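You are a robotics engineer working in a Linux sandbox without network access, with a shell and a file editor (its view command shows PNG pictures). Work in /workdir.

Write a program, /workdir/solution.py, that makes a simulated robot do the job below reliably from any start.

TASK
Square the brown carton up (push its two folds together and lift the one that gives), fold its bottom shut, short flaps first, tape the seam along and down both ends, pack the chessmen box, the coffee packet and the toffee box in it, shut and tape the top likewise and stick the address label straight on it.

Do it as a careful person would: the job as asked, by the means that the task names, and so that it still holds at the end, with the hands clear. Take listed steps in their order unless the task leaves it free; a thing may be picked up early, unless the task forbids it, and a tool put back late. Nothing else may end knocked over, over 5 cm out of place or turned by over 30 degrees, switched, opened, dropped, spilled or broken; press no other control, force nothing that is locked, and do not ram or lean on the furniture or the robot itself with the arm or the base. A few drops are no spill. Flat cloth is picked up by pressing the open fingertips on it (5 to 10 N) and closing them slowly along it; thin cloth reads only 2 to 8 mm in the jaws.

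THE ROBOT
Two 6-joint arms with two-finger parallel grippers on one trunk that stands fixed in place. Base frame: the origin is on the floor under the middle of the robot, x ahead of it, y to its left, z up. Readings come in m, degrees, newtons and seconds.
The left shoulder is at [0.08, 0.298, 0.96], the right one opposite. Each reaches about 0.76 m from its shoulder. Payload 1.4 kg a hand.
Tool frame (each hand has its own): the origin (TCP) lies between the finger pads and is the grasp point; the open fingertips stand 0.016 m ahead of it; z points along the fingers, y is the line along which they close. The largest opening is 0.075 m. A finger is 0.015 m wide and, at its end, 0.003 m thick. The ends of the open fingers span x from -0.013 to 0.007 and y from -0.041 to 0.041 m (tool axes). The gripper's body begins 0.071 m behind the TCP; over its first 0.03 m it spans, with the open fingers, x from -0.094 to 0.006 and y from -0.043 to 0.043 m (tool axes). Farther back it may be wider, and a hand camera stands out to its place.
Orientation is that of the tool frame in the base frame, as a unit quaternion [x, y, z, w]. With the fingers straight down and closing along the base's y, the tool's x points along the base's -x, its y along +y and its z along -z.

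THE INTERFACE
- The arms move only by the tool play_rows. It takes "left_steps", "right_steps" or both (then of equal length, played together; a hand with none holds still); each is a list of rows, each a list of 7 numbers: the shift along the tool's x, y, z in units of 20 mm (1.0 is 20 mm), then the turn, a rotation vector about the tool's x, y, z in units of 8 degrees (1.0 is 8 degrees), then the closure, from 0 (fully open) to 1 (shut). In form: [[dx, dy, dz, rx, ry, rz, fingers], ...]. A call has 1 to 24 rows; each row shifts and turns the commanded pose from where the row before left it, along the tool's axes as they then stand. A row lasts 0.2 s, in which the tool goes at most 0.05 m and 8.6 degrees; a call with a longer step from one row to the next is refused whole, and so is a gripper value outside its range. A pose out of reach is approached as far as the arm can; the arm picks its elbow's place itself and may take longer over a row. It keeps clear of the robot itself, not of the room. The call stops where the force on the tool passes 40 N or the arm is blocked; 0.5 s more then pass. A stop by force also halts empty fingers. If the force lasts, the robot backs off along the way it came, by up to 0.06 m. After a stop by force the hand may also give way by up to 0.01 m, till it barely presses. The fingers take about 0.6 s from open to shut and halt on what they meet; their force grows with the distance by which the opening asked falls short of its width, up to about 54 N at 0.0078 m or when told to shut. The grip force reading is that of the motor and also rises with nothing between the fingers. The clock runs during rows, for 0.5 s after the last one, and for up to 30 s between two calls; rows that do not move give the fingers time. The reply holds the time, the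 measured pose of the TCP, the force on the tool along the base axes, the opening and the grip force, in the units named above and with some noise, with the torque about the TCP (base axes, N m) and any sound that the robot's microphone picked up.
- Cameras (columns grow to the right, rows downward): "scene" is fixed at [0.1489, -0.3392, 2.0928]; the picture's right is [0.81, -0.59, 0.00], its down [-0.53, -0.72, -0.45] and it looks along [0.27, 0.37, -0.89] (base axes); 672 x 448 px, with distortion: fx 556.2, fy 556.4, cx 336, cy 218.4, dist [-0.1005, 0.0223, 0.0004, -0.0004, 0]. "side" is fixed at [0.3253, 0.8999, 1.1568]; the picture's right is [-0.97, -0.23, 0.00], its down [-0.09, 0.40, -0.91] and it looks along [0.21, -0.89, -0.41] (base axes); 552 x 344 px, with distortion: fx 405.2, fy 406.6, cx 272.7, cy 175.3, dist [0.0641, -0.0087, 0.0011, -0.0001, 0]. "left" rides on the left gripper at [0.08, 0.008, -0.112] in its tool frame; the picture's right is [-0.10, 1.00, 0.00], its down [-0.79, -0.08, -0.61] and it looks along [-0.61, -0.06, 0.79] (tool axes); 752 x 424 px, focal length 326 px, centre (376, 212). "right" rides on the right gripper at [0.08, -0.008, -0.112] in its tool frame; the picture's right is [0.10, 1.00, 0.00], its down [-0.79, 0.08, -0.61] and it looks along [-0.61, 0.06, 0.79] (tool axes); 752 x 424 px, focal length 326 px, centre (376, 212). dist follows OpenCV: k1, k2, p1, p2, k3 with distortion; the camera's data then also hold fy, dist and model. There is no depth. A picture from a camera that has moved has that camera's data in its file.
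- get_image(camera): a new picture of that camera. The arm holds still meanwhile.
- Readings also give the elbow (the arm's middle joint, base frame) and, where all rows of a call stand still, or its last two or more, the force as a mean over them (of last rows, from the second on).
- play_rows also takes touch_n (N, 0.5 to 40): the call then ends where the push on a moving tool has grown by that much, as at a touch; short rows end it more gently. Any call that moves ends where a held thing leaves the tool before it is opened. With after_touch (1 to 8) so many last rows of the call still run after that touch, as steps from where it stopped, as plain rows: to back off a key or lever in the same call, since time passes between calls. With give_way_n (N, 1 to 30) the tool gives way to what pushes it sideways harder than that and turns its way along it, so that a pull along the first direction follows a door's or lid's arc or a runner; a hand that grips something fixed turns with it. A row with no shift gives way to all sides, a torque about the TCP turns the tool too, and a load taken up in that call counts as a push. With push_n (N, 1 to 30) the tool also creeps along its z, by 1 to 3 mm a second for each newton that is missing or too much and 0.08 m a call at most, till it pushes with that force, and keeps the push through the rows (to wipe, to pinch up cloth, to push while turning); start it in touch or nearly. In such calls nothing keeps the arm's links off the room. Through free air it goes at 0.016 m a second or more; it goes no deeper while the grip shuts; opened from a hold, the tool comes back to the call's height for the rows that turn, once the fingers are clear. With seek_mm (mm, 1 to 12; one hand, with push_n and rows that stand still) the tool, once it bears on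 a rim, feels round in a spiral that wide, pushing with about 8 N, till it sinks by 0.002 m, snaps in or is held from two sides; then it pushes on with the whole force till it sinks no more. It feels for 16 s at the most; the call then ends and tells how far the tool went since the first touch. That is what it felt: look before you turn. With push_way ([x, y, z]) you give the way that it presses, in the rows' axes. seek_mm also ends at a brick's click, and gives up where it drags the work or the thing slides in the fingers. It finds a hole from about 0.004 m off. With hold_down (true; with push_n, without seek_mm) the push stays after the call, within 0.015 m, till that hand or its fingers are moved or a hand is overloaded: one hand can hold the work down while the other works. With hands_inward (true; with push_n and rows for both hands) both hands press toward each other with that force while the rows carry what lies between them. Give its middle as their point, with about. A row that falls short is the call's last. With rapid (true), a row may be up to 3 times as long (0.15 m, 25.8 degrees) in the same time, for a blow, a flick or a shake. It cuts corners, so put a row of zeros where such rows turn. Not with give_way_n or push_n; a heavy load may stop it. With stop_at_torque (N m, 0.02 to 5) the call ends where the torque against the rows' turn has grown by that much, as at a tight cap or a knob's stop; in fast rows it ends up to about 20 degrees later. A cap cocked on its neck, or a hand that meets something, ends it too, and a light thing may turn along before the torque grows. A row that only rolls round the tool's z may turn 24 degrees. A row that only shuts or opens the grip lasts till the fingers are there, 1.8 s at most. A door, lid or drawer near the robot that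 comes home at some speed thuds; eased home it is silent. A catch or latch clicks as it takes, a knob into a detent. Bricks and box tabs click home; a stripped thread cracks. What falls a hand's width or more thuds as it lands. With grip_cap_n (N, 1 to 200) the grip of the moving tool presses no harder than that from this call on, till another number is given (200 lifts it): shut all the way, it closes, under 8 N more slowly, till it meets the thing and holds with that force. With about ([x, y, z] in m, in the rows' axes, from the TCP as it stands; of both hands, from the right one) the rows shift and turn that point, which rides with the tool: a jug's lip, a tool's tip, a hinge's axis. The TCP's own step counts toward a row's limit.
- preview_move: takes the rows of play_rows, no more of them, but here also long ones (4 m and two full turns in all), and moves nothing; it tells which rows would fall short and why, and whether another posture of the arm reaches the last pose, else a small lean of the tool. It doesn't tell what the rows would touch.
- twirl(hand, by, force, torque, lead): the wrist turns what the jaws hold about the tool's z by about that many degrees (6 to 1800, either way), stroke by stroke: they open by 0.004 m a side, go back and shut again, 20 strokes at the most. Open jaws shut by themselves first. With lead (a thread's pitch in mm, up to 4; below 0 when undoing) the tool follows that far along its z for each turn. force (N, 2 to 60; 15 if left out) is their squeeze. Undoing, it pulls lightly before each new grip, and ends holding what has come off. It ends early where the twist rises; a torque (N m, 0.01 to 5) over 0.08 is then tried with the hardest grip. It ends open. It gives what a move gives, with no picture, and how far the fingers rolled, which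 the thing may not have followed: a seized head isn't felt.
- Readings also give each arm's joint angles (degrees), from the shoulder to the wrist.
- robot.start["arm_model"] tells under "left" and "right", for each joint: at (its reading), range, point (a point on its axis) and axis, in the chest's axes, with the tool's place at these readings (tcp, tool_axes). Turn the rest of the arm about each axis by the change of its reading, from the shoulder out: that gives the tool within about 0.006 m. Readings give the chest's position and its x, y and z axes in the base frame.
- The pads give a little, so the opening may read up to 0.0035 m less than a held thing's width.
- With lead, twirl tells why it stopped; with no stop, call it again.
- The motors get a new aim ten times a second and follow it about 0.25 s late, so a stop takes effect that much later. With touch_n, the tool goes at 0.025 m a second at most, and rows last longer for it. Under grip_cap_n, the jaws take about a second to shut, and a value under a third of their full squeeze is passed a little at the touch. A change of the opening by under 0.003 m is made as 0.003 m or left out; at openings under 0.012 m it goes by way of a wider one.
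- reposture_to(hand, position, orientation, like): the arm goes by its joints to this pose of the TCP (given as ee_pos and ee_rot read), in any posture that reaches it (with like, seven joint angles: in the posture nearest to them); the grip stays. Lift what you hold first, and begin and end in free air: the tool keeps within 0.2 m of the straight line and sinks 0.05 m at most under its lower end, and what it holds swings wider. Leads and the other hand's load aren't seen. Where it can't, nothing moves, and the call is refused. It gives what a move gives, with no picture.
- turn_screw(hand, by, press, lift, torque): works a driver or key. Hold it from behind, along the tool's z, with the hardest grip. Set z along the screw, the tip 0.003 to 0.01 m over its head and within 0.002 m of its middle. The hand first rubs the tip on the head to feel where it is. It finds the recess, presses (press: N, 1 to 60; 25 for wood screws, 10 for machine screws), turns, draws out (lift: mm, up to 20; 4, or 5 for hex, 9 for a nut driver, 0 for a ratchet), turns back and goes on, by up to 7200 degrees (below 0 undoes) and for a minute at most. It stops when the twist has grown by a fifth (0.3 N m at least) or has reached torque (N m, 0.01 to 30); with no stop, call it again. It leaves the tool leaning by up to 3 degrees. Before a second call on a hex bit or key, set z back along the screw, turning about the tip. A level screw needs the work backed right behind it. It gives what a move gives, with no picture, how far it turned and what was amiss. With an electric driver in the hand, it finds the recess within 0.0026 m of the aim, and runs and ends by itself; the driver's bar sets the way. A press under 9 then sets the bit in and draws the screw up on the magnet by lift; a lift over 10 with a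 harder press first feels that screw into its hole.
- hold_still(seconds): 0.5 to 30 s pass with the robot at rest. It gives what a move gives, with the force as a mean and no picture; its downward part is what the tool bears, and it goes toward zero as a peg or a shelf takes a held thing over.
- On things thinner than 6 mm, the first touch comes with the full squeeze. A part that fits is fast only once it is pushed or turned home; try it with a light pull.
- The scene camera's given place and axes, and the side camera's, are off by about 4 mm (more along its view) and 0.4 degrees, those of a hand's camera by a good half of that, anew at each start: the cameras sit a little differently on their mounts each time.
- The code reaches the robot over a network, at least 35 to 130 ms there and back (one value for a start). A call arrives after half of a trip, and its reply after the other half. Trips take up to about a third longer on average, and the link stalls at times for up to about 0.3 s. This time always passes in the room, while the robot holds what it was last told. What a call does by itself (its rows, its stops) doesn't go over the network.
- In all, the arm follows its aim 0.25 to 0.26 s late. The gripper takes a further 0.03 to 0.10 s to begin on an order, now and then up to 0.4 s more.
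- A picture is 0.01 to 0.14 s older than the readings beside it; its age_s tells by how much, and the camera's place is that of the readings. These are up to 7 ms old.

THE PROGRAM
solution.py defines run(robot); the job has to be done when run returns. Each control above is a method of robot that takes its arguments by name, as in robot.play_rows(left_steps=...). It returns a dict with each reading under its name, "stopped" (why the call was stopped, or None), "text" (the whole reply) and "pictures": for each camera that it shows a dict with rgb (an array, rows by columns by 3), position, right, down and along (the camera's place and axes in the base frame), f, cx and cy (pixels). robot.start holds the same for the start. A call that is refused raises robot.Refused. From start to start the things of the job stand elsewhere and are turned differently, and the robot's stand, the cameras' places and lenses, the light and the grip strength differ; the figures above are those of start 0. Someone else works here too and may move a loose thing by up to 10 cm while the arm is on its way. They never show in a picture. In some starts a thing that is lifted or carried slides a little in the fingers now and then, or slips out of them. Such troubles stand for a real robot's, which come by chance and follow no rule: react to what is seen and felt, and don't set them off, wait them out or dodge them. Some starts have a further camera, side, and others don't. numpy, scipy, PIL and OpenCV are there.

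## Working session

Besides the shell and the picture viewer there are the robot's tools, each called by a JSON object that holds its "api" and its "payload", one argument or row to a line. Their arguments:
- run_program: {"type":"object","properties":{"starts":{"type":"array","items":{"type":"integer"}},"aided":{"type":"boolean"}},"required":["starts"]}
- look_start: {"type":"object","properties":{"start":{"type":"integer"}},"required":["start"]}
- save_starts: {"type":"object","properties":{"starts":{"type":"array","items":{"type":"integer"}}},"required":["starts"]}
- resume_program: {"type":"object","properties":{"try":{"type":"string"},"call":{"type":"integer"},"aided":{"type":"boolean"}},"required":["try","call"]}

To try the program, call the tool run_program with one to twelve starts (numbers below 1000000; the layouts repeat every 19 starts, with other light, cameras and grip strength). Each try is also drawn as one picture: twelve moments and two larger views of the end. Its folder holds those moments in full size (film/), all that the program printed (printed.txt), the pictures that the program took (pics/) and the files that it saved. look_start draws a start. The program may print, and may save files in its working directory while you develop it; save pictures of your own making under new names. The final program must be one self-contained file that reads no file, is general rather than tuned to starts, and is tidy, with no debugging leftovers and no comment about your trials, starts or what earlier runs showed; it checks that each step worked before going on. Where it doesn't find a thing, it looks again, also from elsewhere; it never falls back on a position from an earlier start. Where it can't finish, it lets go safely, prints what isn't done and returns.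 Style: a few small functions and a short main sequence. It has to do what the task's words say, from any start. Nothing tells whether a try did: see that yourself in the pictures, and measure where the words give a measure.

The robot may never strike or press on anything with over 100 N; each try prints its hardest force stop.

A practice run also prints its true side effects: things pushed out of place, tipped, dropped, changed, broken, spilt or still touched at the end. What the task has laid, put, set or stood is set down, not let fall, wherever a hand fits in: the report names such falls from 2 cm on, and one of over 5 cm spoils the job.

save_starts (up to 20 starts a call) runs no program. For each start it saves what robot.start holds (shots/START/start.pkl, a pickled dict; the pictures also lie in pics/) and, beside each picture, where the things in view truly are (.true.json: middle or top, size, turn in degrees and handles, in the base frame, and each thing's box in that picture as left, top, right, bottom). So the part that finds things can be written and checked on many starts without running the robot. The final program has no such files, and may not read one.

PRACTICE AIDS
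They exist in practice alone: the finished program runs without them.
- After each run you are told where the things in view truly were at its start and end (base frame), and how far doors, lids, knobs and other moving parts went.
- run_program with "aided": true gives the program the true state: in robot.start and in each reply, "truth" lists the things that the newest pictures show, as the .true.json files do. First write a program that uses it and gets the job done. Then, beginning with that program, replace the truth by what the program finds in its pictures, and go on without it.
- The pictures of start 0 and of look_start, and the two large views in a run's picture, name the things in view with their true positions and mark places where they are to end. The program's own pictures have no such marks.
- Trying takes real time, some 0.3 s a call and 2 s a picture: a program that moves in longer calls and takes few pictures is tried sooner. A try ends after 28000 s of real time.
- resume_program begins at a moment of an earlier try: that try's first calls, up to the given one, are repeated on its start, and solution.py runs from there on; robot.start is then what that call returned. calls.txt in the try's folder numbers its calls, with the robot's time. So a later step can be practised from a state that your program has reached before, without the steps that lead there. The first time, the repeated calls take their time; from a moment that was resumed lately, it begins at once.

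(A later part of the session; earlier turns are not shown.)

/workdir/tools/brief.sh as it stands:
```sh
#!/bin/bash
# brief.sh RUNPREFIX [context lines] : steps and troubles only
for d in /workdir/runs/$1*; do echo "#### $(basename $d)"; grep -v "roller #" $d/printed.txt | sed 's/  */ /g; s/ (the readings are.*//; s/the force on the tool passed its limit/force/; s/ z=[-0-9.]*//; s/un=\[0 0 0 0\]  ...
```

```bash
cd /workdir; ls; ls runs | tail -20; tools/brief.sh 078 1 12
```

```text
__pycache__
exp
old
pics
runs
shots
solution.py
src
start0
tools
v
075_start20
075_start22
075_start25
075_start28
075_start29
075_start34
076_start34
077_start34
078_start38
078_start39
078_start40
078_start42
078_start43
078_start44
078_start46
078_start47
078_start49
078_start50
078_start55
078_start56
#### 078_start38
== 1 plan the work #68 t=173 cpu=23
place work [0.4 0.12] 48 (0.85, 0.04)
place lying [0.43 0.14] 103 (1.0, 0.19)
place packing [0.38 0.25] 48 (0.97, 0.0)
flat [0.4 0.26] 6 0.2 False (0.96, 0.74)
 see #75 gun met=0.61/1 [0.593 0.681 0.769] yaw=-129 err=[182 165 0] 41.1
Trouble: the tape gun can't be moved
 at step/make_room/park_gun/move_gun/require #75 [74.9, 74.9] 
 see #80 gun met=0.58/1 [0.596 0.68 0.769] yaw=-130 err=[185 163 0] 39.5
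Trouble: the tape gun can't be moved
 at step/make_room/park_gun/move_gun/require #80 [74.9, 74.9] 
 see #85 gun met=0.60/1 [0.599 0.678 0.769] yaw=-132 err=[188 162 0] 38.2
== 2 lay the carton ready #68 t=173 cpu=24
#### 078_start39
== 1 plan the work #70 t=166 cpu=24
place work [0.41 0.11] 48 (1.0, 0.1)
place lying [0.47 0.09] 109 (1.0, 0.15)
place packing [0.39 0.24] 48 (0.89, 0.0)
flat [0.42 0.12] -10 0.08 False (1.0, 0.5)
 gun in hand [ 2.7 -0.3 3.9 -0.1 -7.1 -0.4] 0.75
Trouble: the roller is off the carton
 at step/tape/tape_near_end/require #264 [22.7, 74.5] 
 gun in hand [-3.1 -0.5 -2.4 0.3 0.7 -0.7] 0.83
Trouble: the roller is off the carton
 at step/tape/tape_near_end/require #321 [21.7, 74.5] 
 see #334 label met=0.54/3 [ 0.547 -0.412 0.815] yaw=0 err=[ 176 -105 0] -8.0
== 5 shut and tape the bottom #198 t=365 cpu=46
#### 078_start40
== 1 plan the work #66 t=170 cpu=22
place work [0.41 0.11] 48 (0.99, 0.1)
place lying [0.46 0.09] 109 (1.0, 0.1)
place packing [0.39 0.24] 48 (1.0, 0.0)
flat [0.44 0.12] -2 0.08 False (1.0, 0.52)
 see #78 gun met=0.58/1 [0.427 0.533 0.769] yaw=-60 err=[ 39 121 0] -56.8
Trouble: the left hand has no proper grip
 at step/make_room/park_gun/move_gun/pick/clamp/require #80 [0.0, 75.1] 
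 see #92 gun met=0.53/3 [0.434 0.54 0.769] yaw=-64 err=[ 45 127 0] -60.9
Trouble: the left hand has no proper grip
 at step/make_room/park_gun/move_gun/pick/clamp/require #94 [0.0, 75.1] 
 see #106 gun met=0.49/3 [0.42 0.527 0.769] yaw=-56 err=[ 31 115 0] -52.9
== 2 lay the carton ready #66 t=170 cpu=23
#### 078_start42
== 1 plan the work #90 t=190 cpu=28
place work [0.4 0.11] 48 (1.0, 0.09)
place lying [0.45 0.09] 109 (0.99, 0.1)
place packing [0.38 0.24] 48 (0.85, 0.0)
flat [0.44 0.12] -2 0.08 False (1.0, 0.57)
 see #97 chessm met=0.38/3 [ 0.431 -0.115 0.761] yaw=-85 err=[-39 25 0] -84.7
Trouble: the chessmen box has moved
 at step/make_room/shift/pick/confirm/require #102 [75.0, 75.0] 
 see #113 gun met=0.63/1 [0.328 0.58 0.769] yaw=-47 err=[ 12 124 0] -57.2
Trouble: the left hand has no proper grip
 at step/make_room/park_gun/move_gun/pick/clamp/require #115 [0.0, 75.0] 
 see #127 gun met=0.61/1 [0.328 0.581 0.769] yaw=-48 err=[ 12 125 0] -57.7
== 2 lay the carton ready #90 t=190 cpu=29
#### 078_start43
== 1 plan the work #71 t=188 cpu=24
place work [0.41 0.14] 48 (0.74, 0.06)
place lying [0.44 0.16] 109 (1.0, 0.24)
place packing [0.39 0.27] 48 (0.87, 0.0)
flat [0.4 0.26] 6 0.2 False (0.82, 0.77)
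 see #78 coffee met=0.87/1 [ 0.33 -0.338 0.76 ] yaw=3 err=[9 5 0] -0.0
Trouble: the tape gun can't be moved
 at step/make_room/park_gun/move_gun/require #78 [74.9, 74.9] 
 see #83 coffee met=0.87/1 [ 0.33 -0.337 0.76 ] yaw=3 err=[9 6 0] 0.1
Trouble: the tape gun can't be moved
 at step/make_room/park_gun/move_gun/require #83 [74.9, 74.9] 
 see #88 coffee met=0.80/1 [ 0.33 -0.337 0.76 ] yaw=3 err=[9 6 0] 0.5
== 2 lay the carton ready #71 t=188 cpu=27
#### 078_start44
== 1 plan the work #83 t=189 cpu=27
place work [0.41 0.11] 48 (0.97, 0.1)
place lying [0.46 0.11] 103 (1.0, 0.1)
place packing [0.39 0.24] 48 (1.0, 0.0)
flat [0.44 0.18] -2 0.12 False (1.0, 0.55)
 see #90 gun met=0.48/3 [0.649 0.625 0.769] yaw=-161 err=[233 118 0] 8.8
Trouble: the tape gun can't be moved
 at step/make_room/park_gun/move_gun/require #90 [75.0, 75.0] 
 see #95 gun met=0.49/3 [0.646 0.628 0.769] yaw=-159 err=[231 122 0] 10.5
Trouble: the tape gun can't be moved
 at step/make_room/park_gun/move_gun/require #95 [75.0, 75.0] 
 see #100 gun met=0.48/3 [0.648 0.626 0.769] yaw=-161 err=[232 120 0] 9.5
== 2 lay the carton ready #83 t=189 cpu=27
#### 078_start46
== 1 plan the work #66 t=150 cpu=23
place work [0.41 0.11] 48 (1.0, 0.1)
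place lying [0.46 0.11] 109 (1.0, 0.16)
place packing [0.39 0.24] 48 (0.96, 0.0)
flat [0.44 0.22] -2 0.16 False (1.0, 0.68)
 see #73 gun met=0.62/1 [0.529 0.627 0.769] yaw=-109 err=[136 176 0] 63.4
Trouble: the tape gun can't be moved
 at step/make_room/park_gun/move_gun/require #73 [75.1, 75.1] 
 see #78 gun met=0.61/1 [0.529 0.627 0.769] yaw=-109 err=[136 176 0] 63.1
Trouble: the tape gun can't be moved
 at step/make_room/park_gun/move_gun/require #78 [75.1, 75.1] 
 see #83 gun met=0.64/1 [0.53 0.627 0.769] yaw=-109 err=[137 176 0] 62.7
== 2 lay the carton ready #66 t=150 cpu=25
#### 078_start47
== 1 plan the work #62 t=149 cpu=22
place work [0.41 0.11] 48 (0.99, 0.1)
place lying [0.43 0.14] 103 (0.98, 0.24)
place packing [0.39 0.24] 48 (0.98, 0.0)
flat [0.42 0.12] -10 0.08 False (1.0, 0.52)
 see #295 coffee met=0.67/1 [ 0.453 -0.289 0.76 ] yaw=-78 err=[-11 1 0] 3.8
Trouble: no flap of the carton is within reach
 at step/stand/bring/require #295 [74.9, 74.9] snap
 see #300 coffee met=0.73/1 [ 0.454 -0.288 0.76 ] yaw=-79 err=[-10 2 0] 3.4
Trouble: no flap of the carton is within reach
 at step/stand/bring/require #300 [74.9, 74.9] snap
 see #305 coffee met=0.73/1 [ 0.454 -0.289 0.76 ] yaw=-78 err=[-10 1 0] 3.9
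== 7 stand it on its bottom #288 t=530 cpu=51
#### 078_start49
== 1 plan the work #65 t=147 cpu=23
place work [0.45 0.09] 44 (1.0, 0.33)
place lying [0.47 0.08] 109 (1.0, 0.16)
place packing [0.43 0.22] 44 (0.34, 0.0)
flat [0.44 0.18] -2 0.12 False (1.0, 0.6)
 see #72 gun met=0.39/3 [0.543 0.642 0.769] yaw=-52 
Trouble: the tape gun can't be moved
 at step/make_room/park_gun/move_gun/require #72 [75.0, 75.0] 
 see #77 gun met=0.40/3 [0.544 0.642 0.769] yaw=-53 
Trouble: the tape gun can't be moved
 at step/make_room/park_gun/move_gun/require #77 [75.0, 75.0] 
 see #82 gun met=0.39/3 [0.544 0.643 0.769] yaw=-53 
== 2 lay the carton ready #65 t=147 cpu=25
#### 078_start50
== 1 plan the work #64 t=154 cpu=21
place work [0.4 0.11] 48 (0.99, 0.09)
place lying [0.45 0.1 ] 109 (1.0, 0.12)
place packing [0.38 0.24] 48 (1.0, 0.0)
flat [0.44 0.18] -2 0.12 False (1.0, 0.56)
 see #76 gun met=0.49/3 [0.456 0.554 0.769] yaw=-11 err=[-9 48 0] -20.7
Trouble: the left hand has no proper grip
 at step/make_room/park_gun/move_gun/pick/clamp/require #78 [0.0, 75.0] 
 see #85 gun met=0.40/3 [0.555 0.658 0.769] yaw=-65 
Trouble: the tape gun can't be moved
 at step/make_room/park_gun/move_gun/require #85 [75.0, 75.0] 
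 see #90 carton met=0.98/1 [0.473 0.216 0.746] yaw=-90.1 a=2 ov=[0 0 0 0] err=[-2 1 0] -0.0 a-0
== 2 lay the carton ready #64 t=154 cpu=22
#### 078_start55
== 1 plan the work #63 t=160 cpu=21
place work [0.42 0.13] 48 (0.87, 0.09)
place lying [0.47 0.16] 115 (1.0, 0.34)
place packing [0.4 0.26] 48 (0.8, 0.0)
flat [0.391 0.2209] 10 0.16 True (0.78, 0.12)
 see #218 carton met=0.29/3 [0.5 0.19 0.866] yaw=-121.2 a=89 ov=[90 90 90 90] err=[-43 28 47] -0.5 a-3
Trouble: the carton isn't found
 at step/tape/find/require #218 [75.0, 75.0] 
 see #244 carton met=0.24/6 [0.5 0.19 0.866] yaw=-121.0 a=90 ov=[54 90 62 90] err=[-43 29 47] -0.3 a-3
Trouble: the carton isn't found
 at review/find/require #244 [75.0, 75.0] 
 see #269 carton met=0.22/6 [0.5 0.189 0.866] yaw=-121.0 a=89 ov=[90 90 90 90] err=[-43 28 47] -0.2 a-3
== 5 shut and tape the bottom #159 t=306 cpu=37
#### 078_start56
== 1 plan the work #66 t=160 cpu=23
place work [0.4 0.11] 48 (1.0, 0.09)
place lying [0.45 0.14] 109 (1.0, 0.28)
place packing [0.38 0.24] 48 (0.91, 0.0)
flat [0.42 0.24] -2 0.16 False (1.0, 0.65)
 see #73 toffee met=0.71/1 [ 0.584 -0.145 0.757] yaw=52 err=[-6 5 0] 0.1
Trouble: the tape gun can't be moved
 at step/make_room/park_gun/move_gun/require #73 [74.9, 74.9] 
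 see #78 toffee met=0.69/1 [ 0.583 -0.145 0.757] yaw=52 err=[-7 5 0] 0.2
Trouble: the tape gun can't be moved
 at step/make_room/park_gun/move_gun/require #78 [74.9, 74.9] 
 see #83 toffee met=0.73/1 [ 0.583 -0.145 0.757] yaw=52 err=[-7 5 0] 0.1
== 2 lay the carton ready #66 t=160 cpu=25
```

```bash
cd /workdir; wc -l src/*.py tools/*; cat src/27_look.py
```

```text
   298 src/10_motion.py
   200 src/15_room.py
   170 src/20_vision.py
    72 src/22_carton.py
    32 src/25_gun.py
   183 src/27_look.py
   100 src/30_hand.py
   122 src/35_square.py
   117 src/40_handle.py
   112 src/45_fold.py
   121 src/50_tape.py
   122 src/55_goods.py
   104 src/60_label.py
    56 src/70_places.py
    75 src/80_main.py
   149 src/90_debug.py
     5 tools/addworld.py
     8 tools/at.sh
    35 tools/bench.py
    23 tools/bodyfit.py
     3 tools/brief.sh
    17 tools/cal1.py
    26 tools/cal2.py
    31 tools/col.py
    22 tools/common.py
    54 tools/dry.py
     2 tools/dry.sh
     2 tools/dryall.sh
   144 tools/env.py
    35 tools/f1.py
    16 tools/g1.py
    29 tools/ident.py
    25 tools/ident2.py
    20 tools/ident3.py
    13 tools/l1.py
    10 tools/l2.py
     3 tools/l3.py
     5 tools/l4.py
     3 tools/last.sh
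     7 tools/lg.py
     2 tools/mk.sh
    20 tools/mont.py
    24 tools/p1.py
     3 tools/pics.sh
    12 tools/r1.py
     8 tools/res.sh
     6 tools/side.py
     5 tools/sub.py
    12 tools/t1.py
    13 tools/t2.py
    10 tools/t3.py
    13 tools/t4.py
    28 tools/t5.py
    16 tools/t6.py
     5 tools/v.py
  2748 total


def viewpoint(target, azimuth, slant, distance, roll=0):
    """The tool's pose from which its camera sees the target beyond the fingertips."""
    return back(pose(target, leaning(azimuth, slant) @ turn(Z, roll)), distance) @ inv(pose((0.08, 0, -0.112), aim((-0.36, 0, 0.93), X)))


REST = {"left": viewpoint((0.44, 0.15, 0.8), -60, 52, 0.46, 15), "right": viewpoint((0.44, 0.15, 0.8), 72, 58, 0.6, -20)}


def rest(b, room, *hands):
    for hand in hands:
        if not np.allclose(b.goal[hand].T, REST[hand], atol=1e-4):
            room.travel(hand, REST[hand], rest=1)
        if b.closure[hand]:
            b.grip(hand, 0, 2)


def look(b):
    return [View(b, camera) for camera in b.mount]


def look_around(b, room, hand, target, count):
    """Pictures of a place by one hand, from postures that differ as much as they can."""
    arm, clearance, rng = b.arm[hand], room.gauge(hand, gap=0.075), np.random.default_rng(1)
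    postures, views = [], []
    for azimuth, slant, roll, distance in rng.uniform((-180, 5, -180, 0.3), (180, 50, 180, 0.45), (1500, 4)):
        q, margin = arm.solve(viewpoint(target, azimuth, slant, distance, roll))
        if margin > 10 and abs(q[4] - 90) < 60 and clearance(q) > 0.05:
            postures.append(q)
    visited = [np.mean(postures, axis=0)] if postures else []
    for _ in postures[:count]:
        visited.append(max(postures, key=lambda q: np.linalg.norm((q - visited) / np.std(postures, axis=0).clip(1), axis=1).min()))
        room.travel(hand, arm.chain(visited[-1])[0], keep=0.04, rest=1)
        views.append(View(b, hand))
    return views


def calibrate(b, views, *things):
    """Find the joints' offsets and the arms' and cameras' true seats from pictures of flat things, and with them those things."""
    cameras = list(b.mount)
    seats = [[0.002, 0.002, 0.003] + [0.25] * 3 if c in HANDS else [0.004, 0.004, 0.008] + [0.4] * 3 for c in cameras]
    spread = np.ravel([[0.6, 0.5, 0.5, 2.5, 2.5, 2.5], [0.01, 0.004, 0.004, 0.35, 0.35, 0.01]] * 2 + seats + [thing.spread()[:6] for thing in things])

    def placed(x):
        return [thing.moved(thing.pose @ nudge(d)) for thing, d in zip(things, x.reshape(-1, 6)[-len(things):])]

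    def model(x):
        x = x.reshape(-1, 6)
        b.arm["left"].adjust(*x[:2])
        b.arm["right"].adjust(*x[2:4])
        b.mount = dict(zip(cameras, x[4:]))
        return [at(eye, boxes) for boxes, eye in product([thing.boxes() for thing in placed(x)], [inv(view.eye()) for view in views])]

    x, met = fit(views * len(things), [v.score(thing.colour) for thing in things for v in views], model, spread, (0.05, 0.04, 0.025, 0.015, 0.008, 0.005, 0.003, 0.003))
    for view in views:
        view.place()
    b.goal = {h: Step(b.tool(h)) for h in HANDS}
    print("calibrated", round(met, 2), *np.round(x.reshape(-1, 6)[:4] * ([[1] * 6, [1e3] * 3 + [1] * 3] * 2), 1))  # dbg
    require(met > 0.5, "the pictures don't agree")
    return placed(x)


def find_table(views):
    places = cells((0, 0.7), (-0.8, 1), TABLE)
    grey = np.ma.masked_invalid(fuse(views, [v.score("grey") for v in views], places))
    near = (grey[4:] - grey[:-4])[:90, 80:290].mean(1).argmax() + 2
    rise = (grey[:, 4:] - grey[:, :-4])[near + 5:].mean(0)
    right, left = places[0, [rise[:95].argmax() + 2, rise[280:].argmin() + 282], 1]
    return Thing(np.eye(4), block((places[near, 0, 0], 1), (right, left), (0.5, TABLE)))


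def cloud(views):
    """Points of printed detail that two hand cameras' pictures agree on."""
    marks, points = [], []
    for view in views:
        mask = view.cover([block((0.5, 1), (-0.2, 0.55), (TABLE, 1.02))]) & ~view.hidden
        keys, looks = cv2.SIFT_create(700, contrastThreshold=0.02).detectAndCompute(np.uint8(np.clip(170 * view.rgb.mean(2), 0, 255)), np.uint8(mask))
        if view.camera in HANDS and len(keys) > 1:
            marks.append((view.pose[:3, 3], np.c_[(cv2.KeyPoint_convert(keys) - view.centre) / view.focal, np.ones(len(keys))] @ view.pose[:3, :3].T, looks))
    for (p, rays_p, looks_p), (q, rays_q, looks_q) in combinations(marks, 2):
        for first, second in cv2.BFMatcher().knnMatch(looks_p, looks_q, 2):
            if first.distance < 0.8 * second.distance:
                u, v = unit(rays_p[first.queryIdx]), unit(rays_q[first.trainIdx])
                s, t = np.linalg.lstsq(np.c_[u, -v], q - p, rcond=None)[0]
                if u @ v < 0.98 and np.linalg.norm(p + s * u - q - t * v) < 0.003:
                    points.append(p + s * u)
    return np.reshape(points, (-1, 3))


def find_leaflet(views):
    points = cloud(views)
    points = points[distances(points, np.array([block((0.5, 1.1), (-0.25, 0.6), (TABLE + 0.05, 1.02))]))[:, 0] < 0]
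    require(len(points) > 10, "the leaflet isn't found")
    planes = [(np.abs((points - p) @ turn(Z, yaw) @ turn(Y, 28) @ X) < 0.005, yaw) for p in points[::1 + len(points) // 100] for yaw in range(-25, 26)]
    on, yaw = max(planes, key=lambda plane: plane[0].sum())
    x, y, z = (points[on] @ turn(Z, yaw)).T
    right, left = np.sort(y)[[1, -2]]
    foot = turn(Z, yaw) @ (np.median(x - (z - TABLE) * np.tan(np.radians(28))), (right + left) / 2, TABLE)
    half = max(0.215, 0.39 - (left - right) / 2)
    return Thing(pose(foot, turn(Z, yaw)), block((0, 0.03), (-half, half), (0, 0.3)) @ turn(Y, -28))


def refine(views, scores, thing, spread):
    """The share of a thing's outline that is met once it is fitted to the pictures, and the fitted thing."""
    def model(x):
        boxes = thing.varied(x).boxes()[:thing.coloured]
        return [view.local(boxes) for view in views]

    x, met = fit(views, scores, model, spread, (0.02, 0.012, 0.006, 0.004))
    return met, thing.varied(x)


def locate(room, name, views, guesses, roam=0.14):
    """Bring a thing's pose up to date if these pictures show it within so far of one of the guesses, the likeliest first."""
    def rated(guess, rank):
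        met, thing = refine(views, scores, guess, guess.spread())
        free = distances(np.array([[*thing.pose[:2, 3], TABLE + 0.004]]), solids).min() > 0
        return free * met - 0.03 * min(rank, 2) - 0.1 * (min(effort(thing.pose, g.pose) for g in guesses) > 0.1), thing

    others = [thing for other, thing in room.things.items() if other not in (name, "table", "leaflet", *room.lost) and (name, other) != ("label", "feeder")]
    middle, colour = guesses[0].pose[:3, 3], guesses[0].colour
    scores = [v.score(colour, [box for t in others if v.local(t.pose[:3, 3])[2] < v.local(middle)[2] or {t.colour, colour} == {"brown", "wood"} for box in t.boxes()]) for v in views]
    low, high = room.things["table"].parts[0, [0, 7], :2]
    area = np.c_[np.maximum(middle[:2] - roam, low + 0.04), np.minimum(middle[:2] + roam, high - 0.04)]
    taken = solids = np.concatenate([thing.solid() for thing in (*others, room.things["leaflet"])])
    yaws = range(-90, 90, 9) if name in GOODS else range(-180, 180, 8) if name in room.lost - {"label"} else range(-54, 55, 6)
    found = [rated(guess, rank) for rank, guess in enumerate(guesses)]
    for rank, guess in [*enumerate(guesses)] * 2:
        if max(met for met, _ in found) < 0.55:
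            guess = search(views, scores, guess, area, yaws, taken)
            found.append(rated(guess, rank))
            taken = np.r_[taken, [guess.pose[:3, 3] + (CUBE - 0.5) * (0.03, 0.03, 0.3)]] if rank == len(guesses) - 1 else taken
    met, thing = max(found, key=lambda f: f[0])
    report(room, name, thing, met, len(found))  # dbg
    if met > 0.33:
        room.things[name] = room.seen[name] = thing
        room.lost.discard(name)
        if name == "label":
            room.things["feeder"] = Thing(thing.pose, FEEDER)
    return met > 0.33


def find(b, room, name, *guesses):
    """Look for a thing where it was or may be now; failing that, look for it everywhere, also from elsewhere with the free hands."""
    guesses, views = list(guesses) or [room.things[name]], look(b)
    if not locate(room, name, views, guesses):
        room.lost.add(name)
        if not locate(room, name, views, guesses, roam=1):
            for hand in HANDS:
                if b.closure[hand] < 1 and not b.goal[hand].wrench.any():
                    views += look_around(b, room, hand, guesses[0].pose[:3, 3], 2)
                    rest(b, room, hand)
            require(locate(room, name, views + look(b), guesses, roam=1), f"the {name} isn't found")
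    return room.things[name]


def postures(room):
    """How the carton may be by now: as intended, as last seen, or with its walls or long flaps sprung back."""
    c, seen = room.things["carton"], room.seen["carton"]
    sprung = [Carton(c.pose, c.angle, c.under, c.over * (0.55, 1, 0.55, 1))] * bool(c.over[2] > 70)
    return [c] + [seen] * (seen is not c) + sprung + [c.varied(change * np.eye(11)[6]) for change in (-25, -50, -70) if seen.angle < 78 and c.angle + change > 0]


def survey(b, room):
    """Calibrate the arms and find everything on the table."""
    room.things = {"unseen": Thing(np.eye(4), [block((0.1, 1), (-0.7, 0.9), (0.5, 0.82)), block((0.57, 1), (-0.2, 0.55), (0.5, 1.02))])}
    rest(b, room, *sorted(HANDS, key=lambda h: -b.tool(h)[2, 3]))
    views = look(b)
    carton = search(views, [v.score("brown") for v in views], MODELS["carton"], ((0.15, 0.75), (-0.4, 0.6)), range(-60, 61, 6))
    for hand in HANDS:
        views += look_around(b, room, hand, carton.pose[:3, 3], 7) + [View(b, "scene")]
        rest(b, room, hand)
    room.seen["carton"], = calibrate(b, views, carton)
    room.things = dict(room.seen, table=find_table(views), leaflet=find_leaflet(views))
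    for name in ("gun", "label", *GOODS):
        guess = MODELS[name].moved(pose(carton.pose[:3, 3] * (1, 1, 0)) @ MODELS[name].pose)
        if not locate(room, name, views, [guess], roam=1):
            find(b, room, name, guess)
    for hand in HANDS:
        views += look_around(b, room, hand, room.things["label"].pose[:3, 3], 3)
        rest(b, room, hand)
    room.things["carton"], room.things["label"] = calibrate(b, views, room.things["carton"], room.things["label"])
```

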